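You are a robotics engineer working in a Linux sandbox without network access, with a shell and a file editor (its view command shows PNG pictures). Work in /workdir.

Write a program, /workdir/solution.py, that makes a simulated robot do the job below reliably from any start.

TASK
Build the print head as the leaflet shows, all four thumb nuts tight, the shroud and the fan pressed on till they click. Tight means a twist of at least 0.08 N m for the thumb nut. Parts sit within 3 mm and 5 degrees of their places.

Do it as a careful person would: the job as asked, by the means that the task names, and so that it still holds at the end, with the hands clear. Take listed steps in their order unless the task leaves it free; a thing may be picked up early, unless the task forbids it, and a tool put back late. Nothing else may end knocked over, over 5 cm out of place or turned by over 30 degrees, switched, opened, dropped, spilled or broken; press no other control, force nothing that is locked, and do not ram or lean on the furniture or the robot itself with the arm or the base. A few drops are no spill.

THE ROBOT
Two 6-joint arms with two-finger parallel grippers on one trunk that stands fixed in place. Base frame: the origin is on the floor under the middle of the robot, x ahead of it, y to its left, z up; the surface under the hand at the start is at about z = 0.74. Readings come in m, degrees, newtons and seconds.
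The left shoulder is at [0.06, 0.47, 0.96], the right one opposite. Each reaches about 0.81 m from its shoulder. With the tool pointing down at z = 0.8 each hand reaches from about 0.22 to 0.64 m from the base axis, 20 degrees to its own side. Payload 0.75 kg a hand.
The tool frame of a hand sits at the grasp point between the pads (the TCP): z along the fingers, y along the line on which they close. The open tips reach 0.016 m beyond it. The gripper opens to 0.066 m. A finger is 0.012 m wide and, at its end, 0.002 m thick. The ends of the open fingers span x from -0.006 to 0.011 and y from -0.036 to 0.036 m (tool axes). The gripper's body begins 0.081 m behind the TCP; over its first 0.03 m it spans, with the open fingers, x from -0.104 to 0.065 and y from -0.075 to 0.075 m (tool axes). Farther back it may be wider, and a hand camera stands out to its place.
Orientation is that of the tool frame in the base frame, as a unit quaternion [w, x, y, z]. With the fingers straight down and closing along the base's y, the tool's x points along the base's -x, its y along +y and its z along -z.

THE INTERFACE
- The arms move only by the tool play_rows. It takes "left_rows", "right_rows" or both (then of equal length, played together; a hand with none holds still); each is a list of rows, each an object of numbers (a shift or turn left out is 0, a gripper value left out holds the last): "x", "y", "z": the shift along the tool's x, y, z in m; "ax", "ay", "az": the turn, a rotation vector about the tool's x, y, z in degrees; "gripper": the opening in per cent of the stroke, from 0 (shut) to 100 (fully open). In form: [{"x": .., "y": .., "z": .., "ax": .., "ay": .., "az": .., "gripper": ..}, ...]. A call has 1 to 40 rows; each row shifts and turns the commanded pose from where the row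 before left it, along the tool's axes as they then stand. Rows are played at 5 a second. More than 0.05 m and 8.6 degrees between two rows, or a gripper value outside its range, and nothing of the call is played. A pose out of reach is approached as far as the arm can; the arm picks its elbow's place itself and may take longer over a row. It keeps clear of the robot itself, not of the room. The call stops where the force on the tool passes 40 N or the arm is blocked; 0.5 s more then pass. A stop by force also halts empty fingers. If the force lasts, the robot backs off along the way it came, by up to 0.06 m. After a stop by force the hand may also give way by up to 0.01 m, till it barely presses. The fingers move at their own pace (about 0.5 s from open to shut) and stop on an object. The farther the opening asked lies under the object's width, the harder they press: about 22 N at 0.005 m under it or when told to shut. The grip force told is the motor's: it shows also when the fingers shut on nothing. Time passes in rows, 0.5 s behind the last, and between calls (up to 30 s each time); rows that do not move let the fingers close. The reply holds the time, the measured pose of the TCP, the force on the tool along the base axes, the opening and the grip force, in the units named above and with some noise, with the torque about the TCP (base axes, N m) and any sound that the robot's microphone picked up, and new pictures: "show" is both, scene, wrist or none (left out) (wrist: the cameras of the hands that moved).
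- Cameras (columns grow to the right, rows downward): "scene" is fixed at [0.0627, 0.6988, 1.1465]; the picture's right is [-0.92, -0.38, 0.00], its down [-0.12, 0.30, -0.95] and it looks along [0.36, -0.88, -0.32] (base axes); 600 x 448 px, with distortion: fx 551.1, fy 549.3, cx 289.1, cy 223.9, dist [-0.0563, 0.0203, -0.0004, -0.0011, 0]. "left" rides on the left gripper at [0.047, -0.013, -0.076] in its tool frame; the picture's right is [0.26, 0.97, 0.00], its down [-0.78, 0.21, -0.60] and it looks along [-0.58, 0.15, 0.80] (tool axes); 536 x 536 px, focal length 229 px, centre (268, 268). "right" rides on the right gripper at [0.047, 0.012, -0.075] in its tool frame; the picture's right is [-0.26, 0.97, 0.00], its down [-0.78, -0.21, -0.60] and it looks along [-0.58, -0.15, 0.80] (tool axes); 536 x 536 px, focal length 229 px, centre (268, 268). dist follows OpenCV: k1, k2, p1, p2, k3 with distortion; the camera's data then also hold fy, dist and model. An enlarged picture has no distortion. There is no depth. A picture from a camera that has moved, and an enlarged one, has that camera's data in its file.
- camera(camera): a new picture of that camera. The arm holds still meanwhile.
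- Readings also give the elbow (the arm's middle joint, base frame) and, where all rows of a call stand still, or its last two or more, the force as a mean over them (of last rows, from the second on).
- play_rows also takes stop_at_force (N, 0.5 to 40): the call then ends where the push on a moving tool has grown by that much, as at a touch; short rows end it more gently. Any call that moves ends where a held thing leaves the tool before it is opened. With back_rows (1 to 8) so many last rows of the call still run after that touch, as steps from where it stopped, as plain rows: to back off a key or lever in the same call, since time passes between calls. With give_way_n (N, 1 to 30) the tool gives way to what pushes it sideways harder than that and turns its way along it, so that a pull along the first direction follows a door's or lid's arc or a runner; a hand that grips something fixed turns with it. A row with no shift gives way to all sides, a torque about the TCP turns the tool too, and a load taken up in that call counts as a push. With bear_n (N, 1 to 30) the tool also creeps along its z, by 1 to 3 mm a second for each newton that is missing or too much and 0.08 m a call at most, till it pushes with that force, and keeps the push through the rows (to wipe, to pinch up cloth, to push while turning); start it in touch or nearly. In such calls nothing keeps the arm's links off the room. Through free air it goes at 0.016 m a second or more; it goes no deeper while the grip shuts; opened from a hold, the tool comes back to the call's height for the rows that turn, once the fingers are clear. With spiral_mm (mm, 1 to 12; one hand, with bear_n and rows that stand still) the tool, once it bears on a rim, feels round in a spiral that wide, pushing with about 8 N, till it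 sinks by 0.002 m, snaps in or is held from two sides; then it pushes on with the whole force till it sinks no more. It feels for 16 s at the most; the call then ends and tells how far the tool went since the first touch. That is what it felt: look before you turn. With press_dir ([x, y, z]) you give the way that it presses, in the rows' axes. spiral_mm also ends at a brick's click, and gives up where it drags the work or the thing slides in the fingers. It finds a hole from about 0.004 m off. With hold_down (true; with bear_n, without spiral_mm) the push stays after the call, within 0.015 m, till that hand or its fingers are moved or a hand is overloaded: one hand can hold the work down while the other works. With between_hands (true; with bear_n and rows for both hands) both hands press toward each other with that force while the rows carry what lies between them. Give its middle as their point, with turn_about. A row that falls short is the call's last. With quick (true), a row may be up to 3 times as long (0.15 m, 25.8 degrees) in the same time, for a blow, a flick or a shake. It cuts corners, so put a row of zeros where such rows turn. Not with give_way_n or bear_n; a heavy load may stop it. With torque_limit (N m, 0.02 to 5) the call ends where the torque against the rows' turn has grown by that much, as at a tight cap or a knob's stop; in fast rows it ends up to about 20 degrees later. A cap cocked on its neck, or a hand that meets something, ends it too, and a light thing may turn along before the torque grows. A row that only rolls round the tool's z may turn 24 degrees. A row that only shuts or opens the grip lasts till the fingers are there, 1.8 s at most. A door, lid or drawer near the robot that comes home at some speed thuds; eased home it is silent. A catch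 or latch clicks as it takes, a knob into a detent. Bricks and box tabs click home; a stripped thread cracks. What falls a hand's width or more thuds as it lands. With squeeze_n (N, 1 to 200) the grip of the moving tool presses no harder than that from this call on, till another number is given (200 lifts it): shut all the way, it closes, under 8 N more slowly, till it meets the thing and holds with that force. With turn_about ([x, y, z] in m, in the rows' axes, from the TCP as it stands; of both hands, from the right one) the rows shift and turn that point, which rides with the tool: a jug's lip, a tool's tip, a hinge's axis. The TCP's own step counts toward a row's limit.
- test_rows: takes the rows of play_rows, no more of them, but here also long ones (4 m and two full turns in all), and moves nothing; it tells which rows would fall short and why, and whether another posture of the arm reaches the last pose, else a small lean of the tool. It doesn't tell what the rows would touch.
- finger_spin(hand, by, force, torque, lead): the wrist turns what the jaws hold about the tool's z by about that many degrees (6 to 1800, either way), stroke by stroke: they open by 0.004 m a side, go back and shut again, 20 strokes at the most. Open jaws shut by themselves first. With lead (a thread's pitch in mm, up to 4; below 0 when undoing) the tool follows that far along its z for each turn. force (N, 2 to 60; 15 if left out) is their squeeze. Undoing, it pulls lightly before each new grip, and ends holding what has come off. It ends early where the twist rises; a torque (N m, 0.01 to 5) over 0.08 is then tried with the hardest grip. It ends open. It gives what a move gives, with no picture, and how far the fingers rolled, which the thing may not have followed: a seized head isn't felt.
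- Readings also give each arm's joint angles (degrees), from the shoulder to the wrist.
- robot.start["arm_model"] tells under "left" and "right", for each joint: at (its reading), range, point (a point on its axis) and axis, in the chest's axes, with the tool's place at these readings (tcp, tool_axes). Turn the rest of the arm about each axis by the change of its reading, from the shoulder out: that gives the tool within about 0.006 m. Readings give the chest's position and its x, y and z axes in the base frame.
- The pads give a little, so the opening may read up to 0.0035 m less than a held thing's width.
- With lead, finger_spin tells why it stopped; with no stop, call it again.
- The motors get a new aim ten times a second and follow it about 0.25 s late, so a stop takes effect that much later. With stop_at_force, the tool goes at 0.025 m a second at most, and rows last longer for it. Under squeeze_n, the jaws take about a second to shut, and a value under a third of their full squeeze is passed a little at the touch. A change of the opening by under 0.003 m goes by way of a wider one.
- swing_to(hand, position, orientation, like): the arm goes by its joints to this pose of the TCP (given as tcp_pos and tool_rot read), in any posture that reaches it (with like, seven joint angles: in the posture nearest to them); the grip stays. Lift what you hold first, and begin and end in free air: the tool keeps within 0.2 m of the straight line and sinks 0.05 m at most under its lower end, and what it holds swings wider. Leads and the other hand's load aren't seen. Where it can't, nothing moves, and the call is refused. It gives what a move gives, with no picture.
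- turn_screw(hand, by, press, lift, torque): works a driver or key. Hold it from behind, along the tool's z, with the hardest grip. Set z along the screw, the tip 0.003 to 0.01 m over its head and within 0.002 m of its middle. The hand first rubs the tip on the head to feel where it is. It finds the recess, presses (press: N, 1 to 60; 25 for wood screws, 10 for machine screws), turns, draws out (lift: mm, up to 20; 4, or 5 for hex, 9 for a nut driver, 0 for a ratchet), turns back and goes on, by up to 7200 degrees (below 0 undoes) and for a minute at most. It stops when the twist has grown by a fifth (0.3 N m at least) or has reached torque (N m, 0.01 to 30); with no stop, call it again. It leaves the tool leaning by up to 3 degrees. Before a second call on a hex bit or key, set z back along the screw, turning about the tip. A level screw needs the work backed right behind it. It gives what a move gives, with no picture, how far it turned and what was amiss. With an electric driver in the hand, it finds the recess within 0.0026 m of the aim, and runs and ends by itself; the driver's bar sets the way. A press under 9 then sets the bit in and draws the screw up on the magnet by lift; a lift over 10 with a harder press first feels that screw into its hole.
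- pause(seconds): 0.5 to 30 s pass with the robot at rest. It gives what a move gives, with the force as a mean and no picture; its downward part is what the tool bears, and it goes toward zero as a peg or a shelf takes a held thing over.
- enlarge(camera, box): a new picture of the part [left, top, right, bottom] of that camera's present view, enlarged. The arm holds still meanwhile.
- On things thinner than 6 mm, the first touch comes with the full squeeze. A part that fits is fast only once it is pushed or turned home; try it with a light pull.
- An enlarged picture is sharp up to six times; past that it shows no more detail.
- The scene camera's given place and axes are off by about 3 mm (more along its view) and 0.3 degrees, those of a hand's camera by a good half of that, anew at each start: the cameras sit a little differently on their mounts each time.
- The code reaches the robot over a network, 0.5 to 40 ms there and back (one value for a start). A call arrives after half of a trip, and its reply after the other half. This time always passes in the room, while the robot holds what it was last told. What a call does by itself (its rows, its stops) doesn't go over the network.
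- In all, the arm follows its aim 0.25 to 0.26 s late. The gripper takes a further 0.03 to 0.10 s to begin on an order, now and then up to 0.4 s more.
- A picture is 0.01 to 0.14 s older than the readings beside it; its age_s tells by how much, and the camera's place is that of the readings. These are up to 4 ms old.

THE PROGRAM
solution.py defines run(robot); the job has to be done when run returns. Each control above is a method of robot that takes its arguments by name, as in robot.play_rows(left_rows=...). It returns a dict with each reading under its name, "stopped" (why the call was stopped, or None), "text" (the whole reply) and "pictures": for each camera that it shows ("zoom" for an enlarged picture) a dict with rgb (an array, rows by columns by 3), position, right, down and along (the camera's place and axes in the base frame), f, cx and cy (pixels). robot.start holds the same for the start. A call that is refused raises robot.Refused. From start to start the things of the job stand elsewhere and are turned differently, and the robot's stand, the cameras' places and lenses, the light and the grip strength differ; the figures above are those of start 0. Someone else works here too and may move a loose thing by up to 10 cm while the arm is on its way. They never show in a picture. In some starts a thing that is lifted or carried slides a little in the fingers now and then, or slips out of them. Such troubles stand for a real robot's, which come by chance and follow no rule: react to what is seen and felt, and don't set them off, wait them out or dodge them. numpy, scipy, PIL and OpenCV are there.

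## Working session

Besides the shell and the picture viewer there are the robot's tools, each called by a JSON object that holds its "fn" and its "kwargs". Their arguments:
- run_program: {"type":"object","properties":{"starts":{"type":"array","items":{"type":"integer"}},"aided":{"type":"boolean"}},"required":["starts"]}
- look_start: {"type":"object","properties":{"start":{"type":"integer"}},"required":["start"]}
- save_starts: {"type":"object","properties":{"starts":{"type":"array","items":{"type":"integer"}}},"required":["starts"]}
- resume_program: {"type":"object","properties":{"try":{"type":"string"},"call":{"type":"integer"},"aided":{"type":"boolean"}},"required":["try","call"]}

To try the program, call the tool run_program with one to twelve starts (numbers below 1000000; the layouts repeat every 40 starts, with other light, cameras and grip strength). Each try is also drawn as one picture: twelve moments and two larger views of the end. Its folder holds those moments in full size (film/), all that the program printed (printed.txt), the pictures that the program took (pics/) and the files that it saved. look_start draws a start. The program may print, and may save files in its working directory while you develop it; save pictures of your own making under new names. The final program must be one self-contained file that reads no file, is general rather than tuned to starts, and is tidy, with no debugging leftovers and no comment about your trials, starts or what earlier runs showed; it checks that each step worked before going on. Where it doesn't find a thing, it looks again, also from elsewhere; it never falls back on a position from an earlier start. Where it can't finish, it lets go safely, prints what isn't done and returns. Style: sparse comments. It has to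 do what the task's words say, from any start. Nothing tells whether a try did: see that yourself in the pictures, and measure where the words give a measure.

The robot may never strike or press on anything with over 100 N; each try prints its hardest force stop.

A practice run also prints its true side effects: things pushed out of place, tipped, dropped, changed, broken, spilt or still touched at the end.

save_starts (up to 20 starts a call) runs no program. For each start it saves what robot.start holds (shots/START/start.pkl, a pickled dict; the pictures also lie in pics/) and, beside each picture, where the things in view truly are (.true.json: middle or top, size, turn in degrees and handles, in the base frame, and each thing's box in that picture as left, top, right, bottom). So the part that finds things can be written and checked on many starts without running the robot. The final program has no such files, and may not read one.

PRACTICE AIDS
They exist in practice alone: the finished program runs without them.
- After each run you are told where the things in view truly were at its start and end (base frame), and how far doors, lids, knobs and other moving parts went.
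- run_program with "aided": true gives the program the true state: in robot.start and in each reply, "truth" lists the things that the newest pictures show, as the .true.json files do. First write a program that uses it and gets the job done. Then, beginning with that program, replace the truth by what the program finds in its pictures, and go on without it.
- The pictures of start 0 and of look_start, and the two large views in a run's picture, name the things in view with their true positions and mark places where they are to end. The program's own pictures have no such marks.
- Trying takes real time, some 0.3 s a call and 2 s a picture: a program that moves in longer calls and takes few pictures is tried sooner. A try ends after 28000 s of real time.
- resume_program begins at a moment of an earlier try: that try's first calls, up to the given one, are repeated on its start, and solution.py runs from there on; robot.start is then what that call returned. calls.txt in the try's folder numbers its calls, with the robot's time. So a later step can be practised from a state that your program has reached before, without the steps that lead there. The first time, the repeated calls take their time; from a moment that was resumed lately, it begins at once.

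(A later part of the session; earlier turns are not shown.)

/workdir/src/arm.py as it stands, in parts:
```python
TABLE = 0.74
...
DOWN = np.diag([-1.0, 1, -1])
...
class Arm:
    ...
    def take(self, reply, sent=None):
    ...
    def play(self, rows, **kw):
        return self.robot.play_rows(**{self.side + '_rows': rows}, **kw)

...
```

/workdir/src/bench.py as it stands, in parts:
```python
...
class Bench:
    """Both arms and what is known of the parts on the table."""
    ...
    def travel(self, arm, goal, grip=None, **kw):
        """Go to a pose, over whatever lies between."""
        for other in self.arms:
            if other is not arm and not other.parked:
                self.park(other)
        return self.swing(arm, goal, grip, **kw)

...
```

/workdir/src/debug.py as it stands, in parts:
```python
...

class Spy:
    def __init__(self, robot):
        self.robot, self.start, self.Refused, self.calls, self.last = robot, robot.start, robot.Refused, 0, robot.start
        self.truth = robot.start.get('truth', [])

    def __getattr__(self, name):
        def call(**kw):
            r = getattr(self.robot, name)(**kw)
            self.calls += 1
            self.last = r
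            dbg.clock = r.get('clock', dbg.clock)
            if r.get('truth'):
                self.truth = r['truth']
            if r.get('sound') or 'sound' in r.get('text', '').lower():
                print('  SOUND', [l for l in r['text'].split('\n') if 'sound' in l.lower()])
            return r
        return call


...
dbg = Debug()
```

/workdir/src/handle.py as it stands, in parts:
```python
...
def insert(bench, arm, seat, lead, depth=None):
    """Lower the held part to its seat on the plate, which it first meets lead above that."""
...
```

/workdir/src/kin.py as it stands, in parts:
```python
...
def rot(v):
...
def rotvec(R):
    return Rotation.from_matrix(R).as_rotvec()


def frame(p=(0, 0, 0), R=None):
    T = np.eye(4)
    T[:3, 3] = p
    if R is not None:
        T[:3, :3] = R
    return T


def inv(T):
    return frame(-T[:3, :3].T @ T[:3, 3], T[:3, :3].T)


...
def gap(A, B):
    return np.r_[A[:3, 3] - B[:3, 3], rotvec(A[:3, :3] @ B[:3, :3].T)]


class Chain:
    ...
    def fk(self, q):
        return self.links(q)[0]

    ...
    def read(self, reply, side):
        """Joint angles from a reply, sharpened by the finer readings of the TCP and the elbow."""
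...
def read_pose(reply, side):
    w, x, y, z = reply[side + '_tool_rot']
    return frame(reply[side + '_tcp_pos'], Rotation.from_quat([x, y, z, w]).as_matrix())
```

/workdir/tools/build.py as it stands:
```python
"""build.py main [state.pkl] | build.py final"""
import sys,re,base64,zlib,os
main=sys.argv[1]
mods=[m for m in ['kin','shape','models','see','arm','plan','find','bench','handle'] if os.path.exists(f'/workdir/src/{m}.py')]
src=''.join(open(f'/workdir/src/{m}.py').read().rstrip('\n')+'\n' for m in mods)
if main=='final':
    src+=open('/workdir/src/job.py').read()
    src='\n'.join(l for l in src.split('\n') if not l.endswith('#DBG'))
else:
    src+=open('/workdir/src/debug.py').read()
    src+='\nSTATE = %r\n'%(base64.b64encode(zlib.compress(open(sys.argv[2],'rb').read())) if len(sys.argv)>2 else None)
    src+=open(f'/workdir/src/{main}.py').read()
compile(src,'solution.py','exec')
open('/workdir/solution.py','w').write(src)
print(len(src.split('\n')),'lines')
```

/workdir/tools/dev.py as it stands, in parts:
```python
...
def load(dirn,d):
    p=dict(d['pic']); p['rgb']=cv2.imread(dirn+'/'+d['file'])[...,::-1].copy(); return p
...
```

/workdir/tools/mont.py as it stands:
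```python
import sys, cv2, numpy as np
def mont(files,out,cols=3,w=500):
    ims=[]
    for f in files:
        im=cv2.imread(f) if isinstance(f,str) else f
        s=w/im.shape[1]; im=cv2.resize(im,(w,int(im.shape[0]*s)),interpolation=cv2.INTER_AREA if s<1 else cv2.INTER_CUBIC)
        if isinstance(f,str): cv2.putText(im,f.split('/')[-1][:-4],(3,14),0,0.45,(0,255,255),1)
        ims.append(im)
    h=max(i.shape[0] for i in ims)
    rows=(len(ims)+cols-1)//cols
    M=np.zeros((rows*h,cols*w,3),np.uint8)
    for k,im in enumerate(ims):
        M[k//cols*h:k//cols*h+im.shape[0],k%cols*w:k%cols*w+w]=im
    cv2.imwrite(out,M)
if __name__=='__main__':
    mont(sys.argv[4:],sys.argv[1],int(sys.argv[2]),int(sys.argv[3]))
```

```bash
cd /workdir; cat > tools/an3.py <<'E'
import sys; sys.path.insert(0,'/workdir/tools')
from dev import *
log=pickle.load(open(f'/workdir/runs/009_start{sys.argv[1]}/log.pkl','rb'))
last={}
for side,tag,qs,q1,q2,f,t in log[:int(sys.argv[2])]:
    d=np.degrees(q2-last.get(side,q2)); last[side]=q2
    p=lambda v:' '.join('%5.2f'%x for x in v)
    print(side[0],'%-6s'%tag,'mv',' '.join('%6.2f'%x for x in d[[0,1,2,4]]),'| lag',p(np.degrees(qs[-1]-q2)),'| creep',p(np.degrees(q2-q1)[:3]))
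E
python3 tools/an3.py 0 62
```

```text
l travel mv   0.00   0.00   0.00   0.00 | lag -0.16 -0.65  0.17 -1.08  0.06  0.15 | creep -0.14 -0.19  0.34
r travel mv   0.00   0.00   0.00   0.00 | lag  0.32  0.09  0.90  0.28 -1.25 -0.28 | creep  0.05  0.16 -0.27
r d31    mv   0.36   1.80   3.00  -5.44 | lag  0.21  0.46  0.58  0.26 -0.63  0.03 | creep  0.03  0.01  0.16
r d14    mv  -0.03   1.24   0.59  -1.59 | lag  0.01  0.34  0.65  0.26 -0.74  0.04 | creep  0.01  0.00  0.15
r u12    mv   0.00  -0.57  -0.68   1.47 | lag -0.02 -2.27  0.32  0.44 -0.28  0.07 | creep -0.05 -0.15  0.13
r d11    mv   0.01  -0.02   0.29  -0.75 | lag -0.02 -2.36  1.13  0.50 -0.99 -0.12 | creep  0.00 -0.01  0.02
r x2     mv  -0.04  -0.01  -0.10  -0.50 | lag -0.13  0.22  0.09  0.58 -0.60 -0.24 | creep -0.01  0.00 -0.03
r y2     mv   0.02   0.25  -0.44   0.21 | lag  0.39  0.10  0.49  0.36 -0.45  0.38 | creep  0.07  0.06 -0.14
r back   mv  -0.16  -0.05   0.62  -0.42 | lag  0.16 -2.30  1.19  0.30 -0.93  0.17 | creep -0.02 -0.01 -0.01
r slow   mv   0.26   0.50   1.47  -1.80 | lag  0.16  0.24  0.48  0.72 -0.36  0.00 | creep  0.00  0.02  0.06
r u40    mv  -0.03  -2.40  -2.29   5.63 | lag -0.09 -2.36  0.06  0.35 -0.18  0.06 | creep  0.00 -0.01 -0.05
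r travel mv -20.14 -26.57  41.44 -16.28 | lag -0.07 -1.61  0.74 -0.01 -0.70 -0.12 | creep -0.18 -0.10  0.23
r d31    mv  -0.07   3.24   2.72  -5.88 | lag -0.03  0.65  0.11  0.11 -0.04  0.05 | creep -0.03  0.09 -0.02
r d14    mv   0.01   2.04   0.09  -1.79 | lag -0.03  0.73 -0.02  0.11 -0.16  0.04 | creep  0.02  0.01  0.05
r u12    mv  -0.13  -0.95  -0.90   2.69 | lag  0.05 -1.83  0.40 -0.11 -0.54  0.32 | creep -0.01 -0.04 -0.15
r d11    mv   0.19   0.91   0.65  -2.31 | lag  0.12  0.34  0.74 -0.13 -0.46  0.13 | creep -0.03  0.23 -0.03
r x2     mv  -0.02   0.28  -0.38   0.25 | lag -0.24  0.43  0.21 -0.06 -0.22 -0.15 | creep -0.02 -0.01 -0.06
r y2     mv   0.34  -0.04   0.33  -0.35 | lag  0.04  0.48  0.67  0.02 -0.56 -0.30 | creep  0.14  0.05  0.13
r back   mv  -0.30   0.06   0.21  -0.23 | lag -0.15  0.40  0.75  0.01 -0.59 -0.14 | creep -0.00  0.01  0.02
r slow   mv  -0.03   1.03   0.74  -2.08 | lag -0.11  0.58  0.31 -0.11 -0.02 -0.10 | creep -0.00  0.01  0.06
r u40    mv  -0.03  -4.45  -1.67   6.50 | lag -0.08 -1.55 -0.19 -0.08  0.26 -0.29 | creep -0.03 -0.08 -0.00
r travel mv  22.84  34.23 -65.89  32.08 | lag  0.22  0.00 -0.01  0.18 -0.09  0.34 | creep  0.01 -0.00  0.16
r d31    mv   0.10   1.84   1.21  -3.47 | lag  0.15 -0.41  1.79  0.07 -1.44  0.43 | creep -0.08  0.06  0.01
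r d14    mv   0.05   0.72   2.65  -3.21 | lag -0.10 -0.23  1.41  0.26 -1.01  0.05 | creep  0.01 -0.00  0.11
r u12    mv  -0.04  -0.72   0.02   1.10 | lag -0.10 -2.47  0.08  0.28 -0.11 -0.17 | creep -0.00  0.00 -0.10
r d11    mv  -0.02  -0.00   0.20  -1.08 | lag -0.06 -0.08  0.05  0.26 -0.15 -0.21 | creep -0.01 -0.00  0.00
r x2     mv  -0.15  -0.03   0.08  -0.09 | lag -0.06  0.49 -0.99  0.28  0.70 -0.19 | creep -0.00  0.00  0.01
r y2     mv   0.35   1.17  -2.66   1.70 | lag  0.10  0.01  0.40  0.47 -0.47  0.00 | creep  0.05  0.18 -0.35
r back   mv  -0.15  -0.38   2.46  -1.95 | lag -0.12 -2.30  0.24  0.47 -0.07 -0.22 | creep  0.04 -0.22  0.54
r slow   mv  -0.01   0.60   0.01  -0.68 | lag -0.08 -0.07  0.85  0.51 -0.67 -0.26 | creep  0.01  0.00  0.04
r u40    mv  -0.01  -2.01  -2.86   5.14 | lag -0.13 -2.53  0.14  0.45 -0.12 -0.15 | creep -0.01  0.00 -0.07
r travel mv  -5.61 -11.05  19.44 -28.69 | lag -0.24 -2.57  0.87  0.48 -0.55 -0.34 | creep  0.01 -0.02  0.03
r d31    mv  -0.44   1.33   2.80  -4.43 | lag  0.02  0.27  0.48  0.40 -0.43 -0.01 | creep -0.00  0.00  0.10
r d14    mv   0.16   1.78   0.78  -2.02 | lag  0.12  0.29  0.29  0.31 -0.17  0.03 | creep  0.02  0.03  0.09
r u12    mv   0.02  -0.49  -0.63   1.82 | lag  0.07 -2.36 -0.18  0.27 -0.04  0.11 | creep  0.01 -0.14 -0.02
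r d11    mv   0.03   0.20  -0.07  -1.04 | lag  0.06  0.38 -0.11  0.37 -0.72 -0.03 | creep  0.07  0.07 -0.05
r x2     mv  -0.36   0.42  -0.40  -0.38 | lag  0.04  0.38 -0.32  0.25 -0.37  0.09 | creep -0.09  0.15 -0.23
r y2     mv   0.28   0.02   0.05  -0.16 | lag  0.30  0.46 -0.36  0.17  0.12  0.44 | creep -0.00  0.01 -0.01
r back   mv   0.02   0.01   0.56  -0.62 | lag  0.13  0.21  0.32  0.17 -0.09  0.21 | creep  0.01  0.02  0.11
r slow   mv  -0.00   1.05  -0.08  -0.49 | lag  0.14  0.05  0.69  0.35 -0.65  0.13 | creep  0.00  0.00  0.03
r u40    mv   0.04  -2.75  -2.23   5.34 | lag  0.03 -2.67  0.70  0.39 -0.58  0.19 | creep  0.00 -0.13  0.10
r travel mv  17.10 -14.24  19.20  14.37 | lag  0.19 -2.20  0.64  0.70 -0.33 -0.18 | creep -0.00 -0.01 -0.02
r d31    mv   0.06   2.23   2.36  -4.75 | lag  0.30  0.32  0.46  0.65 -0.44  0.12 | creep  0.01  0.02  0.05
r d14    mv   0.05   2.12   0.62  -2.07 | lag  0.27  0.22  0.44  0.68 -0.30 -0.06 | creep  0.04  0.16 -0.16
r u12    mv   0.14  -0.67  -1.08   2.05 | lag  0.10 -2.39  0.44  0.97 -0.27 -0.34 | creep  0.11 -0.06 -0.21
r d11    mv  -0.00  -0.01   1.17  -2.03 | lag -0.11  0.26  0.31  0.98 -0.18 -0.35 | creep  0.01  0.01  0.17
r x2     mv  -0.27   0.49  -0.25   0.01 | lag -0.05  0.17 -0.26  0.89  0.26 -0.29 | creep -0.01  0.01 -0.02
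r y2     mv   0.23   0.00  -0.02  -0.12 | lag  0.27  0.42 -0.56  0.83  0.38  0.16 | creep -0.00 -0.00  0.01
r back   mv   0.05   0.06  -0.34   0.38 | lag -0.13  0.29 -0.22  0.99 -0.00 -0.00 | creep  0.00  0.00 -0.03
r slow   mv  -0.08   1.11   0.45  -1.65 | lag -0.01  0.17  0.55  0.91 -0.45 -0.41 | creep -0.00 -0.00  0.07
r u40    mv   0.04  -3.59  -1.28   4.88 | lag -0.12 -2.01 -0.41  0.88  0.45 -0.35 | creep  0.07 -0.13  0.11
r travel mv -17.26  20.04 -33.37 -24.03 | lag -0.08 -0.29  0.88  0.40 -1.08  0.49 | creep -0.02  0.06 -0.08
r d31    mv  -0.02   2.61   1.10  -4.17 | lag -0.07 -0.45  1.62  0.30 -1.19  0.36 | creep  0.00  0.01  0.05
r d14    mv  -0.00   1.17   1.14  -1.98 | lag -0.06 -0.33  1.40  0.49 -0.90  0.11 | creep -0.00  0.02  0.06
r u12    mv  -0.00  -0.99   0.03   1.01 | lag -0.08 -2.64  0.65  0.16 -0.18  0.20 | creep -0.00 -0.02  0.01
r d11    mv  -0.13  -0.04   1.30  -1.37 | lag  0.06  0.11 -0.38 -0.23  0.04  0.38 | creep -0.04 -0.02  0.24
r x2     mv   0.04   0.95  -3.19   2.06 | lag  0.02 -0.04  0.49  0.46 -0.97  0.14 | creep  0.04  0.16 -0.32
r y2     mv   0.15   0.28   0.15  -0.84 | lag  0.25  0.03  1.09  0.05 -1.18  0.50 | creep  0.06  0.04 -0.02
r back   mv  -0.06  -0.05   1.88  -1.52 | lag -0.08 -2.48  0.53  0.11 -0.49  0.28 | creep -0.02 -0.03  0.04
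r slow   mv  -0.06   0.66  -0.32  -0.65 | lag  0.00  0.02  0.29  0.28 -0.56 -0.05 | creep -0.00  0.01 -0.01
r u40    mv   0.04  -2.65  -1.21   4.61 | lag  0.17 -3.09  0.79  0.33 -0.39  0.01 | creep  0.00 -0.01 -0.07
r travel mv -31.65 -70.71  79.32  26.88 | lag  0.03 -0.51  0.24 -0.15  0.07  0.46 | creep -0.05 -0.20  0.20
```

```bash
cd /workdir; python3 - <<'E'
import pickle,numpy as np
log=pickle.load(open('runs/007_start0/log.pkl','rb'))
p=lambda v:' '.join('%5.2f'%x for x in v)
last=log[0][2]
for tag,c,q,f in log[:37]:
    print('%-5s'%tag,p(q-last),'|',p(c-q),f); last=q
E
```

```text
pre    0.00  0.00  0.00  0.00  0.00  0.00 |  0.12 -0.14 -0.88  0.25  0.18 -0.05 [-5.6, -10.7, 1.3]
fine   0.01  0.02 -0.02  0.01  0.01  0.00 |  0.16 -0.11 -0.91  0.29  0.22 -0.00 [-4.8, -10.6, 0.7]
fine   0.10  0.21 -0.12 -0.05 -0.08  0.11 |  0.11 -0.27 -0.85  0.39  0.35 -0.06 [-6.0, -9.8, 1.2]
fine   0.18 -0.02 -0.00  0.03  0.04  0.19 | -0.03 -0.20 -0.89  0.41  0.36 -0.20 [-3.0, -6.9, 1.9]
fine   0.00  0.00 -0.01  0.01 -0.01  0.00 |  0.02 -0.15 -0.94  0.45  0.42 -0.15 [-3.2, -6.6, 1.9]
fine   0.03  0.21 -0.28  0.48  0.28 -0.09 |  0.04 -0.32 -0.70  0.02  0.19 -0.01 [-5.8, -10.2, 0.5]
fine   0.00  0.00 -0.01  0.01 -0.01  0.00 |  0.08 -0.27 -0.75  0.07  0.26  0.04 [-3.7, -8.5, 1.5]
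fine   0.05  0.02 -0.05  0.09 -0.04  0.06 |  0.08 -0.24 -0.75  0.03  0.35  0.03 [-6.3, -10.9, 0.3]
fine   0.01  0.00 -0.02  0.01 -0.01  0.00 |  0.13 -0.19 -0.78  0.07  0.41  0.08 [-5.4, -10.5, 1.6]
fine   0.04  0.03 -0.05 -0.02 -0.04  0.07 |  0.14 -0.17 -0.77  0.13  0.50  0.06 [-6.3, -11.8, 0.7]
fine   0.20  0.03  0.02 -0.15 -0.05  0.17 | -0.01 -0.15 -0.85  0.33  0.61 -0.07 [-3.5, -6.5, 1.8]
fine  -0.01  0.42 -0.51  0.30  0.67 -0.08 |  0.05 -0.52 -0.39  0.08 -0.02  0.06 [-4.9, -9.2, 1.7]
fine   0.00  0.00  0.02  0.01 -0.01  0.00 |  0.09 -0.47 -0.45  0.11  0.05  0.11 [-2.4, -4.6, 0.6]
fine   0.01  0.01  0.01  0.02 -0.03  0.00 |  0.13 -0.43 -0.51  0.15  0.12  0.16 [0.8, 1.3, 2.3]
fine   0.00  0.00  0.02  0.01 -0.01  0.00 |  0.18 -0.38 -0.58  0.18  0.18  0.21 [-1.5, -3.7, 2.5]
fine   0.15 -0.02  0.08 -0.10 -0.12  0.14 |  0.08 -0.31 -0.71  0.34  0.35  0.12 [-0.7, -2.6, 2.1]
fine   0.00  0.00  0.02  0.01 -0.01  0.00 |  0.12 -0.27 -0.77  0.38  0.41  0.17 [-0.6, -3.4, 0.9]
wait   0.00 -0.00  0.03  0.01 -0.03  0.00 |  0.12 -0.26 -0.80  0.36  0.44  0.17 [-0.3, -2.7, 2.5]
wait   0.00  0.00  0.01 -0.00 -0.02 -0.00 |  0.12 -0.27 -0.81  0.36  0.46  0.17 [-0.5, -2.3, 2.5]
wait   0.00  0.01  0.01  0.01 -0.00  0.00 |  0.11 -0.27 -0.82  0.35  0.47  0.17 [-1.7, -3.0, 2.0]
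pre   -1.02 -0.65  1.25 -0.77 -0.97 -1.05 | -0.17 -2.62 -0.27 -0.18 -0.07 -0.27 [6.5, 13.2, -2.8]
fine  -0.01 -0.08  0.09 -0.08 -0.00  0.01 | -0.21 -2.59 -0.31 -0.15 -0.11 -0.33 [6.8, 12.7, -3.6]
fine  -0.11 -0.19  0.27  0.03 -0.28 -0.06 | -0.15 -2.45 -0.53 -0.23  0.12 -0.32 [7.1, 12.2, -3.2]
fine  -0.16  0.02 -0.08  0.11  0.09 -0.15 | -0.04 -2.52 -0.41 -0.39 -0.03 -0.23 [5.1, 10.7, -2.9]
fine  -0.06 -0.01  0.02 -0.15  0.01 -0.06 | -0.03 -2.56 -0.38 -0.29 -0.09 -0.22 [5.2, 9.8, -3.0]
fine  -0.04 -0.01 -0.04 -0.07  0.04 -0.01 | -0.04 -2.61 -0.28 -0.26 -0.18 -0.26 [5.1, 8.9, -3.7]
fine  -0.03 -0.01 -0.02 -0.21  0.05 -0.25 | -0.06 -2.64 -0.21 -0.11 -0.28 -0.06 [1.5, 2.8, -4.8]
fine  -0.05 -0.05  0.03  0.09 -0.02 -0.09 | -0.06 -2.65 -0.19 -0.25 -0.31 -0.02 [4.6, 8.7, -4.5]
fine  -0.11  0.03 -0.08 -0.02  0.10 -0.10 | -0.01 -2.72 -0.05 -0.28 -0.46  0.03 [2.7, 6.1, -3.8]
fine  -0.00 -0.01 -0.01 -0.03  0.03  0.01 | -0.05 -2.76  0.01 -0.29 -0.54 -0.02 [3.1, 5.9, -4.3]
fine   0.05 -0.21  0.42 -0.52 -0.59  0.04 | -0.15 -2.60 -0.36  0.18  0.01 -0.11 [7.2, 12.2, -3.0]
fine  -0.03 -0.17  0.20  0.06 -0.22  0.05 | -0.17 -2.48 -0.51  0.06  0.18 -0.22 [6.3, 12.7, -2.9]
fine  -0.01 -0.02  0.00 -0.01  0.05 -0.00 | -0.22 -2.51 -0.46  0.03  0.08 -0.27 [5.4, 10.3, -3.1]
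fine  -0.17 -0.01 -0.11  0.08  0.19 -0.15 | -0.10 -2.55 -0.31 -0.11 -0.16 -0.17 [6.5, 11.2, -4.0]
fine  -0.11 -0.07  0.08  0.08 -0.08 -0.12 | -0.04 -2.53 -0.34 -0.24 -0.13 -0.10 [2.9, 5.4, -3.5]
fine  -0.04 -0.12  0.21 -0.16 -0.22 -0.04 | -0.05 -2.46 -0.50 -0.13  0.04 -0.11 [6.6, 11.9, -3.1]
fine  -0.00 -0.00 -0.01 -0.18  0.04 -0.05 | -0.10 -2.51 -0.44 -0.00 -0.06 -0.11 [5.6, 8.2, -4.0]
```

```bash
cd /workdir; cat > tools/an4.py <<'E'
import sys; sys.path.insert(0,'/workdir/tools')
from dev import *
st=pickle.load(open('/workdir/shots/0/start.pkl','rb')); c=Chain(st,'right')
log=pickle.load(open('runs/007_start0/log.pkl','rb'))
MM=np.r_[[1000]*3,[57.3]*3]
for a,b in((0,20),(20,37)):
    off=np.mean([l[1]-l[2] for l in log[a:b]],0)
    last=log[a][2]; lc=log[a][1]
    for tag,cm,q,f in log[a:b]:
        e=gap(c.fk(np.radians(cm-off)),c.fk(np.radians(q)))*MM
        print('%-5s'%tag,'moved',gap(c.fk(np.radians(q)),c.fk(np.radians(last)))*MM,'err',e); last=q
    print('step',gap(c.fk(np.radians(log[a+2][1])),c.fk(np.radians(log[a+1][1])))*MM)
E
python3 tools/an4.py
```

```text
pre   moved [0. 0. 0. 0. 0. 0.] err [ 0.2   0.91 -0.55  0.13 -0.06  0.12]
fine  moved [-0.1   0.09 -0.07 -0.01  0.01  0.  ] err [-0.24  1.11 -0.69  0.12 -0.01  0.1 ]
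fine  moved [-0.45  0.69 -1.38 -0.04 -0.04  0.01] err [-0.34  0.7   0.48  0.14  0.09  0.07]
fine  moved [-1.58  0.81  0.2  -0.01  0.03 -0.01] err [0.69 0.18 0.07 0.12 0.13 0.06]
fine  moved [-0.    0.09  0.    0.02 -0.   -0.  ] err [ 0.14  0.37 -0.15  0.08  0.2   0.05]
fine  moved [-1.63  0.98 -0.55  0.04  0.49 -0.05] err [ 1.21 -0.33  0.19  0.02 -0.23  0.08]
fine  moved [-0.    0.09  0.    0.02 -0.   -0.  ] err [ 0.66 -0.14 -0.02 -0.03 -0.17  0.06]
fine  moved [-0.48  0.66  0.02  0.09  0.03 -0.05] err [ 0.59 -0.52 -0.25 -0.14 -0.14  0.09]
fine  moved [ 0.    0.19  0.1   0.03 -0.01 -0.  ] err [ 0.03 -0.43 -0.56 -0.2  -0.07  0.07]
fine  moved [-0.09  0.45 -0.05  0.04 -0.05 -0.03] err [-0.43 -0.61 -0.71 -0.27  0.04  0.09]
fine  moved [-1.17  0.63 -0.37 -0.07 -0.13  0.08] err [ 0.18 -0.96 -0.55 -0.22  0.23 -0.01]
fine  moved [-1.13 -0.07 -1.28 -0.36  0.54 -0.03] err [ 0.76 -0.62  0.53  0.12 -0.24 -0.  ]
fine  moved [-0.1  -0.   -0.1  -0.    0.01 -0.  ] err [ 0.3  -0.34  0.42  0.1  -0.19 -0.02]
fine  moved [-0.1   0.09 -0.09  0.02  0.01 -0.  ] err [-0.16 -0.15  0.3   0.05 -0.14 -0.04]
fine  moved [-0.1  -0.   -0.1  -0.    0.01 -0.  ] err [-0.62  0.13  0.19  0.03 -0.09 -0.06]
fine  moved [-0.88  0.48 -0.25 -0.01 -0.12  0.05] err [-0.3  -0.09  0.23  0.01  0.09 -0.12]
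fine  moved [-0.1  -0.   -0.1  -0.    0.01 -0.  ] err [-0.76  0.19  0.12 -0.01  0.14 -0.14]
wait  moved [-0.1  -0.01 -0.1   0.01  0.01 -0.  ] err [-0.66  0.2   0.23 -0.02  0.14 -0.14]
wait  moved [-0.   -0.   -0.09  0.   -0.   -0.  ] err [-0.66  0.2   0.32 -0.02  0.14 -0.14]
wait  moved [-0.09 -0.   -0.1  -0.    0.01 -0.  ] err [-0.56  0.2   0.42 -0.02  0.12 -0.14]
step [-0.55  0.28 -0.21 -0.02  0.06 -0.02]
pre   moved [0. 0. 0. 0. 0. 0.] err [ 0.45 -0.68  0.16 -0.06  0.02  0.05]
fine  moved [ 0.14 -0.41  0.3  -0.04 -0.06  0.01] err [ 0.86 -0.55  0.07  0.01  0.01  0.05]
fine  moved [ 0.76 -0.49  0.41  0.18 -0.08 -0.06] err [ 0.64 -0.35 -0.13 -0.16  0.03  0.14]
fine  moved [ 0.96 -0.5   0.16  0.02  0.12 -0.05] err [ 0.23 -0.13 -0.09 -0.16 -0.15  0.21]
fine  moved [ 0.87 -0.65 -0.01 -0.09 -0.11  0.05] err [-0.09  0.23  0.13 -0.05 -0.11  0.18]
fine  moved [ 0.57 -0.18  0.29 -0.02 -0.07 -0.  ] err [-0.12  0.12  0.06 -0.   -0.11  0.2 ]
fine  moved [ 0.78 -0.49  0.19 -0.1  -0.14  0.31] err [-0.36  0.32  0.07  0.12 -0.03 -0.09]
fine  moved [ 0.14 -0.04  0.31  0.08  0.06  0.  ] err [ 0.05  0.07 -0.03  0.06 -0.15 -0.08]
fine  moved [ 0.93 -0.48  0.16 -0.04  0.01  0.  ] err [-0.33  0.26  0.02  0.12 -0.22 -0.06]
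fine  moved [ 0.11 -0.07  0.18 -0.02 -0.02  0.01] err [ 0.1   0.04  0.05  0.16 -0.26 -0.04]
fine  moved [ 1.24 -0.41 -0.16  0.09 -0.61  0.21] err [-0.6   0.17  0.42  0.1   0.29 -0.24]
fine  moved [ 0.1   0.07  0.56  0.19 -0.05 -0.11] err [-0.16 -0.19  0.07 -0.07  0.28 -0.11]
fine  moved [ 0.   -0.18  0.17 -0.04  0.01  0.  ] err [ 0.38 -0.3   0.11 -0.01  0.21 -0.09]
fine  moved [ 1.06 -0.68  0.62 -0.02  0.11 -0.05] err [-0.14  0.08 -0.3   0.03  0.04 -0.02]
fine  moved [ 0.6  -0.33  0.24  0.1   0.03 -0.02] err [-0.2   0.12 -0.33 -0.06 -0.06  0.03]
fine  moved [ 0.7  -0.52  0.1   0.04 -0.19  0.06] err [-0.36  0.35 -0.22 -0.08  0.07 -0.02]
fine  moved [ 0.5  -0.39  0.09 -0.11 -0.13  0.12] err [-0.32  0.45 -0.1   0.05  0.13 -0.12]
step [ 0.55 -0.3   0.21  0.02 -0.07  0.02]
```

```bash
cd /workdir; python3 - <<'E'
s=open('/workdir/src/debug.py').read()
s=s.replace("class Spy:","""_log = open('log.txt', 'w', buffering=1)
_print = print


def print(*a, **k):
    _print(*a, **k, file=_log)


class Spy:""")
open('/workdir/src/debug.py','w').write(s)
E
cat > src/t3.py <<'E'


def run(robot):
    robot = dbg.robot = Spy(robot)
    bench = Bench(robot)
    arm = bench.arms[1]
    az, r = 0.0, 0.5
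    bench.travel(arm, frame([0.06 + r, -0.25, TABLE + 0.1], DOWN))
    log = []
    def go(tag, rows):
        r = arm.take(arm.play(rows))
        log.append((tag, rows, arm.q, r['right_tcp_pos'], r['right_tool_rot'], r['right_force']))
    go('pre', [{'y': 0.004}, {}])
    for i in range(14):
        go('y', [{'y': 0.00025}, {}])
    for i in range(14):
        go('az', [{'az': 0.1}, {}])
    for i in range(14):
        go('ax', [{'ax': 0.1}, {}])
    go('pre', [{'y': 0.004}, {}])
    for i in range(10):
        go('yw', [{'y': 0.00025, 'az': 2}, {'az': -2}, {}])
    for i in range(14):
        go('-yw', [{'y': -0.00025, 'az': 2}, {'az': -2}, {}])
    go('pre', [{'x': 0.01}, {}])
    for i in range(14):
        go('x', [{'x': 0.00025}, {}])
    for i in range(10):
        go('xw', [{'x': 0.00025, 'az': 2}, {'az': -2}, {}])
    go('pre', [{'z': 0.03}, {}])
    for i in range(14):
        go('z', [{'z': 0.00025}, {}])
    for i in range(10):
        go('zw', [{'z': 0.00025, 'az': 2}, {'az': -2}, {}])
    pickle.dump(log, open('log.pkl', 'wb'))
E
python3 tools/build.py t3; python3 tools/fake.py 0 | tail -3
```

```text
1236 lines
```

{"fn": "run_program", "kwargs": {"starts": [0]}}

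```text
start 0: the program ran to its end; ended at 120 s after 120 calls; force stops 0; side effects: none; picture: runs/010_start0/film.png
truly, at the start (base frame, m): carriage plate middle [0.445, -0.043, 0.76], turned -86.0 degrees; round spacer middle [0.537, -0.117, 0.744], turned 172.0 degrees; carriage wheel middle [0.318, -0.034, 0.745], turned -101.0 degrees; round spacer middle [0.305, 0.084, 0.744], turned -10.0 degrees; carriage wheel middle [0.33, 0.032, 0.745], turned 40.0 degrees; hex spacer middle [0.445, 0.201, 0.744], turned -169.0 degrees; carriage wheel middle [0.573, -0.312, 0.745], turned 93.0 degrees; hex spacer middle [0.364, -0.03, 0.744], turned -70.0 degrees; carriage wheel middle [0.499, -0.299, 0.745], turned 24.0 degrees; hot end mount middle [0.551, 0.09, 0.753], turned -101.0 degrees; hot end middle [0.369, 0.099, 0.751], turned -56.0 degrees; thumb nut middle [0.571, -0.043, 0.745], turned 142.0 degrees; thumb nut middle [0.605, -0.195, 0.745], turned 30.0 degrees; thumb nut middle [0.362, -0.221, 0.745], turned 172.0 degrees; thumb nut middle [0.414, -0.201, 0.745], turned -3.0 degrees; fan shroud middle [0.499, -0.192, 0.755], turned 91.0 degrees
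truly, at the end (base frame, m): carriage plate middle [0.445, -0.043, 0.76], turned -86.0 degrees; round spacer middle [0.537, -0.117, 0.744], turned 172.0 degrees; carriage wheel middle [0.318, -0.034, 0.745], turned -101.0 degrees; round spacer middle [0.305, 0.084, 0.744], turned -10.0 degrees; carriage wheel middle [0.33, 0.032, 0.745], turned 40.0 degrees; hex spacer middle [0.445, 0.201, 0.744], turned -169.0 degrees; carriage wheel middle [0.573, -0.312, 0.745], turned 93.0 degrees; hex spacer middle [0.364, -0.03, 0.744], turned -70.0 degrees; carriage wheel middle [0.499, -0.299, 0.745], turned 24.0 degrees; hot end mount middle [0.551, 0.09, 0.753], turned -101.0 degrees; hot end middle [0.369, 0.099, 0.751], turned -56.0 degrees; thumb nut middle [0.571, -0.043, 0.745], turned 142.0 degrees; thumb nut middle [0.605, -0.195, 0.745], turned 30.0 degrees; thumb nut middle [0.362, -0.221, 0.745], turned 172.0 degrees; thumb nut middle [0.414, -0.201, 0.745], turned -3.0 degrees; fan shroud middle [0.499, -0.192, 0.755], turned 91.0 degrees
```

```bash
cd /workdir; cat > tools/an5.py <<'E'
import sys; sys.path.insert(0,'/workdir/tools')
from dev import *
log=pickle.load(open('runs/010_start0/log.pkl','rb'))
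p=lambda v:' '.join('%5.2f'%x for x in v)
prev=None
for tag,rows,q,pos,rq,f in log:
    T=read_pose({'r_tcp_pos':pos,'r_tool_rot':rq},'r')
    if prev: 
        D=inv(prev[0])@T
        print('%-4s'%tag,p(D[:3,3]*1000),'|',p(np.degrees(rotvec(D[:3,:3]))),'|',p(np.degrees(q-prev[1])))
    prev=T,q
E
python3 tools/an5.py
```

```text
y    -0.51  0.90  1.20 |  0.00  0.00  0.00 |  0.01  0.19 -0.14  0.13 -0.14  0.04
y    -0.10  0.10  0.10 |  0.00  0.00  0.00 |  0.00  0.01 -0.01  0.01 -0.03  0.00
y     0.40  0.60 -0.20 |  0.00  0.00  0.00 |  0.14 -0.00 -0.03 -0.17  0.08  0.10
y    -0.00  0.10  0.00 |  0.00  0.00  0.00 |  0.00  0.00 -0.00  0.01 -0.01  0.00
y    -1.20  0.90  0.29 |  0.00  0.00  0.00 | -0.00  0.27 -0.46  0.09  0.07  0.04
y    -0.00  0.20  0.00 |  0.00  0.00  0.00 |  0.01  0.00 -0.01  0.02 -0.02  0.00
y    -0.10  0.10 -0.00 |  0.00  0.00  0.00 |  0.00  0.00 -0.01  0.01 -0.02  0.00
y     0.10  0.60  0.50 |  0.00  0.00  0.00 |  0.11  0.15 -0.19 -0.12  0.12  0.12
y    -0.00  0.10  0.30 |  0.00  0.00  0.00 |  0.00  0.02  0.01  0.01 -0.04  0.00
y    -0.10  0.10 -0.00 |  0.00  0.00 -0.11 |  0.01  0.00 -0.01 -0.01 -0.02 -0.05
y    -0.10 -0.00 -0.00 |  0.00  0.00  0.00 | -0.00  0.00 -0.01 -0.01 -0.02 -0.00
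y    -0.00  0.10  0.20 |  0.00  0.00  0.00 |  0.00  0.02 -0.00  0.01 -0.02  0.00
y    -0.10  0.10 -0.00 |  0.00  0.00  0.00 |  0.00  0.00 -0.01  0.01 -0.02  0.00
y    -0.10  0.10 -0.00 |  0.00  0.00  0.00 |  0.01  0.12 -0.22 -0.01  0.18  0.00
az    0.10  0.10 -0.10 |  0.00  0.00  0.00 | -0.04  0.09 -0.18  0.13  0.20 -0.04
az   -0.10  0.10 -0.00 |  0.00  0.00  0.00 |  0.00  0.01 -0.03  0.01 -0.00  0.00
az   -0.10  0.10 -0.00 | -0.00 -0.00  0.46 |  0.00  0.00 -0.01  0.01 -0.02  0.43
az    0.00  0.10  0.00 |  0.00  0.00  0.00 |  0.00  0.00 -0.00  0.01 -0.01  0.00
az    0.10 -0.00  0.10 |  0.00  0.00  0.00 |  0.00  0.00  0.02  0.01 -0.00  0.00
az   -0.00 -0.00  0.20 |  0.00  0.00  0.00 |  0.00  0.01  0.02 -0.00 -0.04 -0.00
az    0.10 -0.00  0.20 | -0.00 -0.00  0.34 |  0.00  0.00  0.03  0.00 -0.02  0.37
az    0.10 -0.00  0.40 |  0.00  0.00  0.00 |  0.00  0.01  0.05  0.01 -0.06  0.00
az    0.10  0.10  0.20 |  0.00  0.00  0.00 |  0.01  0.01  0.03  0.02 -0.03  0.00
az   -0.10  0.10 -0.10 |  0.00  0.00  0.00 |  0.00  0.00 -0.03  0.01  0.00  0.00
az    0.10 -0.00  0.00 |  0.11 -0.00  0.46 |  0.01 -0.00  0.00 -0.02  0.02  0.44
az   -0.10  0.10 -0.10 |  0.00  0.00  0.00 |  0.00  0.01 -0.05  0.01  0.03  0.00
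az    0.00  0.10  0.00 | -0.11  0.00 -0.00 |  0.09  0.01 -0.02 -0.19  0.00  0.07
az   -0.10  0.10 -0.00 |  0.00  0.00  0.00 |  0.01  0.10 -0.17 -0.01  0.13  0.06
ax    0.00  0.00  0.00 |  0.00  0.00  0.00 |  0.00  0.01 -0.02 -0.00  0.02  0.00
ax   -0.10  0.10 -0.00 |  0.00  0.00  0.00 |  0.00  0.00 -0.01  0.01 -0.02  0.00
ax    0.10 -0.00  0.10 |  0.46 -0.12  0.46 |  0.10  0.00  0.01 -0.29  0.01  0.67
ax    0.10  0.10  0.10 |  0.00  0.00  0.00 |  0.01 -0.00  0.02  0.02 -0.02  0.00
ax    0.10 -0.00  0.10 |  0.00  0.00  0.00 |  0.01  0.00  0.02 -0.00 -0.00  0.00
ax   -0.10  0.00 -0.00 |  0.00  0.00  0.00 | -0.00  0.01 -0.02 -0.01 -0.00 -0.00
ax    0.00  0.10 -0.00 |  0.00  0.00  0.00 |  0.07  0.04 -0.07 -0.15  0.06  0.06
ax   -0.39 -0.20 -2.20 |  0.57  0.11 -0.11 |  0.07  0.19 -0.80 -0.32  0.94  0.12
ax   -0.10  0.10 -0.10 |  0.00  0.00  0.00 |  0.01  0.00 -0.02 -0.02 -0.01  0.01
ax    0.00  0.10  0.10 |  0.00  0.00  0.00 |  0.00  0.00  0.01  0.01 -0.03  0.00
ax    0.00  0.10 -0.00 |  0.00  0.00  0.00 |  0.00  0.01 -0.02  0.01  0.01  0.00
ax   -0.00  0.00  0.10 |  0.00  0.00  0.00 | -0.00  0.00  0.01  0.00 -0.02  0.00
ax    0.10  0.10  0.10 |  0.12 -0.00 -0.11 |  0.02  0.01  0.00 -0.02  0.00 -0.04
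ax    0.79 -0.32  0.11 |  0.46  0.11  0.00 |  0.18  0.14 -0.24 -0.49  0.49  0.25
pre  -0.43  3.02  0.22 | -0.12 -0.11  0.00 |  0.31  0.25 -0.41 -0.12 -0.06  0.32
yw    0.22  0.59 -0.11 | -0.00  0.01  0.57 |  0.03  0.01 -0.03  0.09  0.02  0.54
yw   -0.10  0.10 -0.00 |  0.00  0.00  0.00 |  0.00  0.01 -0.02  0.01 -0.02  0.00
yw    0.21  0.40  0.09 | -0.00 -0.11  0.00 |  0.04 -0.00  0.02  0.02 -0.03  0.12
yw   -0.20  0.01  0.20 |  0.00 -0.00 -0.23 | -0.01  0.01  0.01 -0.01 -0.07 -0.27
yw   -0.10  0.10 -0.00 | -0.12  0.00  0.23 | -0.01  0.01 -0.02  0.04 -0.02  0.21
yw    0.10  0.10  0.10 |  0.11 -0.00  0.00 |  0.02  0.00  0.01 -0.01 -0.00  0.01
yw   -0.10  0.11  0.10 |  0.00  0.00  0.00 |  0.00  0.01 -0.00  0.01 -0.04  0.00
yw   -0.00  0.00  0.10 |  0.00  0.00  0.00 |  0.00  0.13 -0.20 -0.01  0.19  0.00
yw    0.42  0.69  0.29 |  0.00  0.00  0.00 |  0.14  0.07 -0.07 -0.13  0.06  0.19
yw    0.01  0.40  0.09 |  0.00  0.00  0.00 |  0.02  0.01  0.00  0.05 -0.05  0.00
-yw  -0.10  0.10 -0.00 |  0.00  0.00  0.00 |  0.00  0.01 -0.02  0.01 -0.01  0.00
-yw  -0.10  0.00 -0.00 |  0.00  0.00  0.00 | -0.00  0.01 -0.01 -0.01 -0.01 -0.00
-yw  -0.20  0.12  0.50 |  0.12  0.34 -0.12 |  0.03  0.39 -0.65 -0.08  0.59 -0.09
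-yw  -0.10  0.10 -0.00 |  0.00  0.00  0.00 |  0.00  0.01 -0.02  0.01 -0.01  0.00
-yw  -0.00  0.01  0.20 |  0.00  0.00  0.00 |  0.00 -0.00  0.04 -0.00 -0.05  0.00
-yw   0.09 -0.10  0.20 |  0.00  0.00  0.00 | -0.00  0.00  0.03 -0.01 -0.01 -0.00
-yw   0.11  0.20 -0.00 |  0.11 -0.00  0.00 |  0.02  0.00 -0.00  0.00  0.01  0.01
-yw   0.09 -0.10  0.20 |  0.00  0.00  0.00 | -0.00  0.00  0.03 -0.01 -0.01 -0.00
-yw  -0.00 -0.10  0.10 |  0.00  0.00  0.00 | -0.01  0.00  0.01 -0.00 -0.01 -0.05
-yw   1.13 -0.83  3.94 |  0.00  0.11 -0.00 | -0.02 -0.00  0.78 -0.03 -0.68  0.00
-yw   0.09 -0.10  0.20 |  0.00 -0.00 -0.34 | -0.08 -0.04  0.11  0.19 -0.09 -0.39
-yw  -0.10 -0.10  0.00 | -0.00  0.00  0.11 | -0.00  0.00 -0.00 -0.02 -0.01  0.16
-yw   0.10 -0.10  0.10 | -0.00  0.00  0.11 | -0.01 -0.01  0.04  0.00 -0.01  0.05
-yw   0.09 -0.10  0.20 | -0.00  0.00  0.11 | -0.00  0.00  0.03 -0.00 -0.01  0.11
pre  11.77 -4.61 13.30 |  0.83  1.36 -0.24 |  0.16 -0.68  3.98 -0.14 -1.66  0.01
x     0.22  0.49 -0.21 | -0.12  0.11 -0.01 |  0.00 -0.10  0.15  0.14 -0.14 -0.02
x    -0.09  0.10 -0.11 |  0.00  0.00  0.00 |  0.00  0.00 -0.02  0.01 -0.00  0.00
x     0.11  0.29 -0.11 |  0.00 -0.12 -0.11 |  0.03 -0.01  0.01  0.00 -0.02  0.01
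x     0.11  0.09 -0.10 |  0.00  0.00  0.00 |  0.01 -0.02  0.01  0.02  0.01  0.00
x     0.00 -0.00 -0.10 |  0.00  0.00  0.00 |  0.00 -0.00 -0.01 -0.00  0.02 -0.00
x     0.32  0.48 -0.21 |  0.00  0.00  0.00 |  0.03 -0.01 -0.02  0.08  0.05  0.00
x     0.85 -0.17  1.24 |  0.00  0.00  0.00 |  0.07 -0.10  0.43 -0.12 -0.31  0.11
x     0.11  0.19 -0.20 |  0.00  0.00  0.00 |  0.09 -0.09  0.12 -0.16 -0.10  0.07
x     0.01 -0.01 -0.20 |  0.00  0.00  0.00 |  0.00 -0.01 -0.01 -0.00  0.02 -0.00
x     0.10 -0.10  0.01 |  0.00  0.00  0.00 | -0.00 -0.01  0.02 -0.01  0.01 -0.00
x     0.01 -0.01 -0.20 |  0.00  0.00  0.00 |  0.00 -0.01 -0.02  0.00  0.03 -0.00
x     0.11  0.09 -0.20 | -0.00 -0.11  0.12 |  0.01 -0.01 -0.01  0.01  0.03  0.06
x     0.11  0.19 -0.20 |  0.00  0.00  0.00 | -0.06 -0.03  0.02  0.22 -0.00 -0.06
x     0.87 -0.30  0.54 |  0.12  0.11 -0.00 |  0.02 -0.14  0.37 -0.03 -0.17  0.02
xw    0.22  0.39 -0.21 |  0.00  0.00  0.12 |  0.15 -0.04  0.04 -0.26 -0.02  0.32
xw   -0.00  0.31  0.29 | -0.12 -0.00 -0.00 | -0.00  0.01  0.04  0.09 -0.09 -0.02
xw    0.01 -0.43 -0.68 |  0.12 -0.00 -0.11 | -0.00 -0.02 -0.10 -0.10  0.21 -0.09
xw    0.02  0.50 -0.12 | -0.12  0.01  0.34 |  0.00 -0.01  0.01  0.12 -0.06  0.31
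xw    0.84 -0.90  0.77 |  0.11 -0.00  0.00 | -0.01 -0.13  0.39 -0.11 -0.16  0.07
xw    0.10  0.10 -0.00 |  0.00 -0.00 -0.23 |  0.01 -0.02  0.04  0.02 -0.04 -0.26
xw    0.00 -0.10 -0.10 | -0.00  0.00  0.23 | -0.00 -0.00 -0.01 -0.02  0.03  0.27
xw    0.32  0.39 -0.10 | -0.11 -0.00 -0.12 |  0.01 -0.02  0.01  0.13  0.01 -0.17
xw    0.00 -0.21 -0.19 |  0.11 -0.11  0.24 |  0.05 -0.06  0.08 -0.20 -0.05  0.32
xw    1.67  0.29  1.15 | -0.10  0.34 -0.47 |  0.02 -0.17  0.53  0.24 -0.27 -0.51
pre  -7.43  3.52  5.16 | -1.07 -2.39  0.02 | -0.03  0.38  0.37 -0.04 -3.15  0.01
z     0.87 -0.89  1.62 |  0.00  0.23 -0.00 | -0.03 -0.00  0.34 -0.03 -0.18 -0.01
z     0.10 -0.10  0.30 |  0.00  0.00  0.00 | -0.01  0.01  0.04  0.00 -0.03 -0.05
z     0.30  0.01  0.90 |  0.00  0.00  0.00 |  0.01  0.00  0.18  0.02 -0.21  0.00
z     0.10  0.00  0.30 |  0.00  0.11 -0.00 | -0.00  0.02  0.03  0.02 -0.02 -0.00
z     0.40 -0.10  0.30 |  0.00  0.00  0.00 |  0.00 -0.00  0.06  0.01  0.01  0.00
z     0.88 -0.39  1.61 |  0.00  0.11 -0.00 | -0.01  0.01  0.32  0.05 -0.22 -0.01
z     0.09 -0.10  0.30 |  0.00  0.00  0.00 | -0.00  0.00  0.06 -0.01 -0.05  0.00
z     0.10 -0.10  0.20 |  0.00  0.11 -0.00 | -0.01  0.01  0.02  0.01 -0.00 -0.01
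z     0.28 -0.29  0.71 |  0.11 -0.00  0.00 |  0.00  0.00  0.13 -0.05 -0.10  0.01
z    -0.00  0.00  0.20 |  0.00  0.00  0.00 | -0.00  0.01  0.02  0.00 -0.04  0.00
z    -0.00  0.00  0.10 |  0.00  0.00  0.00 | -0.00  0.00  0.01  0.00 -0.02  0.00
z     0.10  0.00  0.20 |  0.00  0.00  0.00 |  0.00  0.01  0.03  0.01 -0.02  0.00
z     0.00 -0.00 -0.10 |  0.00  0.00  0.00 |  0.00 -0.01 -0.00 -0.00  0.01  0.00
z     0.10 -0.00  0.10 |  0.00  0.00  0.00 |  0.00 -0.01  0.03  0.01 -0.03  0.00
zw   -0.10  0.01  0.10 | -0.00  0.00  0.23 | -0.00  0.02 -0.03 -0.00  0.01  0.21
zw   -0.30  0.11  0.19 |  0.00 -0.00 -0.11 | -0.05  0.18 -0.29  0.11  0.21 -0.15
zw   -0.20  0.21  0.29 | -0.00  0.00  0.11 |  0.00  0.02  0.01  0.01 -0.10  0.11
zw   -0.00  0.00  0.20 |  0.00 -0.00 -0.23 |  0.00  0.00  0.04 -0.01 -0.06 -0.16
zw   -0.00  0.00  0.10 |  0.00  0.00  0.00 | -0.00  0.00  0.01  0.01 -0.02 -0.05
zw   -0.00  0.00  0.20 | -0.00 -0.11  0.23 |  0.01  0.01  0.02 -0.02 -0.05  0.27
zw   -0.30 -0.09 -0.00 |  0.00  0.11 -0.12 | -0.02  0.01 -0.02 -0.01 -0.02 -0.17
zw   -0.00 -0.10  0.20 | -0.00 -0.12 -0.11 |  0.01  0.00  0.03 -0.06 -0.05 -0.09
zw    0.00  0.10  0.10 |  0.00  0.12  0.11 |  0.00  0.01 -0.00  0.03 -0.01  0.10
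zw    0.10 -0.10  0.20 | -0.00 -0.12 -0.11 |  0.01  0.00  0.04 -0.03 -0.03 -0.05
```

```bash
cd /workdir; cat > src/t3.py <<'E'


def run(robot):
    robot = dbg.robot = Spy(robot)
    bench = Bench(robot)
    arm = bench.arms[1]
    bench.travel(arm, frame([0.46, -0.16, TABLE + 0.08], rot([0, 0, 0.66]) @ DOWN))
    log = []
    def go(tag, rows):
        r = arm.take(arm.play(rows, show='wrist'))
        log.append((tag, {k: v for k, v in r.items() if k.startswith('right')}, r['pictures']['right']))
    go('pre', [{'az': 3}, {}, {}])
    for i in range(12):
        go('az', [{'az': 0.1}, {}])
    go('pre', [{'y': 0.004}, {}])
    for i in range(14):
        go('y', [{'y': 0.00025}, {}])
    print(robot.last['text'])
    pickle.dump(log, open('log.pkl', 'wb'))
E
python3 tools/build.py t3
```

```text
1220 lines
```

{"fn": "run_program", "kwargs": {"starts": [0]}}

```text
start 0: the program ran to its end; ended at 30 s after 30 calls; force stops 0; side effects: none; picture: runs/011_start0/film.png
truly, at the start (base frame, m): carriage plate middle [0.445, -0.043, 0.76], turned -86.0 degrees; round spacer middle [0.537, -0.117, 0.744], turned 172.0 degrees; carriage wheel middle [0.318, -0.034, 0.745], turned -101.0 degrees; round spacer middle [0.305, 0.084, 0.744], turned -10.0 degrees; carriage wheel middle [0.33, 0.032, 0.745], turned 40.0 degrees; hex spacer middle [0.445, 0.201, 0.744], turned -169.0 degrees; carriage wheel middle [0.573, -0.312, 0.745], turned 93.0 degrees; hex spacer middle [0.364, -0.03, 0.744], turned -70.0 degrees; carriage wheel middle [0.499, -0.299, 0.745], turned 24.0 degrees; hot end mount middle [0.551, 0.09, 0.753], turned -101.0 degrees; hot end middle [0.369, 0.099, 0.751], turned -56.0 degrees; thumb nut middle [0.571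, -0.043, 0.745], turned 142.0 degrees; thumb nut middle [0.605, -0.195, 0.745], turned 30.0 degrees; thumb nut middle [0.362, -0.221, 0.745], turned 172.0 degrees; thumb nut middle [0.414, -0.201, 0.745], turned -3.0 degrees; fan shroud middle [0.499, -0.192, 0.755], turned 91.0 degrees
truly, at the end (base frame, m): carriage plate middle [0.445, -0.043, 0.76], turned -86.0 degrees; round spacer middle [0.537, -0.117, 0.744], turned 172.0 degrees; carriage wheel middle [0.318, -0.034, 0.745], turned -101.0 degrees; round spacer middle [0.305, 0.084, 0.744], turned -10.0 degrees; carriage wheel middle [0.33, 0.032, 0.745], turned 40.0 degrees; hex spacer middle [0.445, 0.201, 0.744], turned -169.0 degrees; carriage wheel middle [0.573, -0.312, 0.745], turned 93.0 degrees; hex spacer middle [0.364, -0.03, 0.744], turned -70.0 degrees; carriage wheel middle [0.499, -0.299, 0.745], turned 24.0 degrees; hot end mount middle [0.551, 0.09, 0.753], turned -101.0 degrees; hot end middle [0.369, 0.099, 0.751], turned -56.0 degrees; thumb nut middle [0.571, -0.043, 0.745], turned 142.0 degrees; thumb nut middle [0.605, -0.195, 0.745], turned 30.0 degrees; thumb nut middle [0.362, -0.221, 0.745], turned 172.0 degrees; thumb nut middle [0.414, -0.201, 0.745], turned -3.0 degrees; fan shroud middle [0.499, -0.192, 0.755], turned 91.0 degrees
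```

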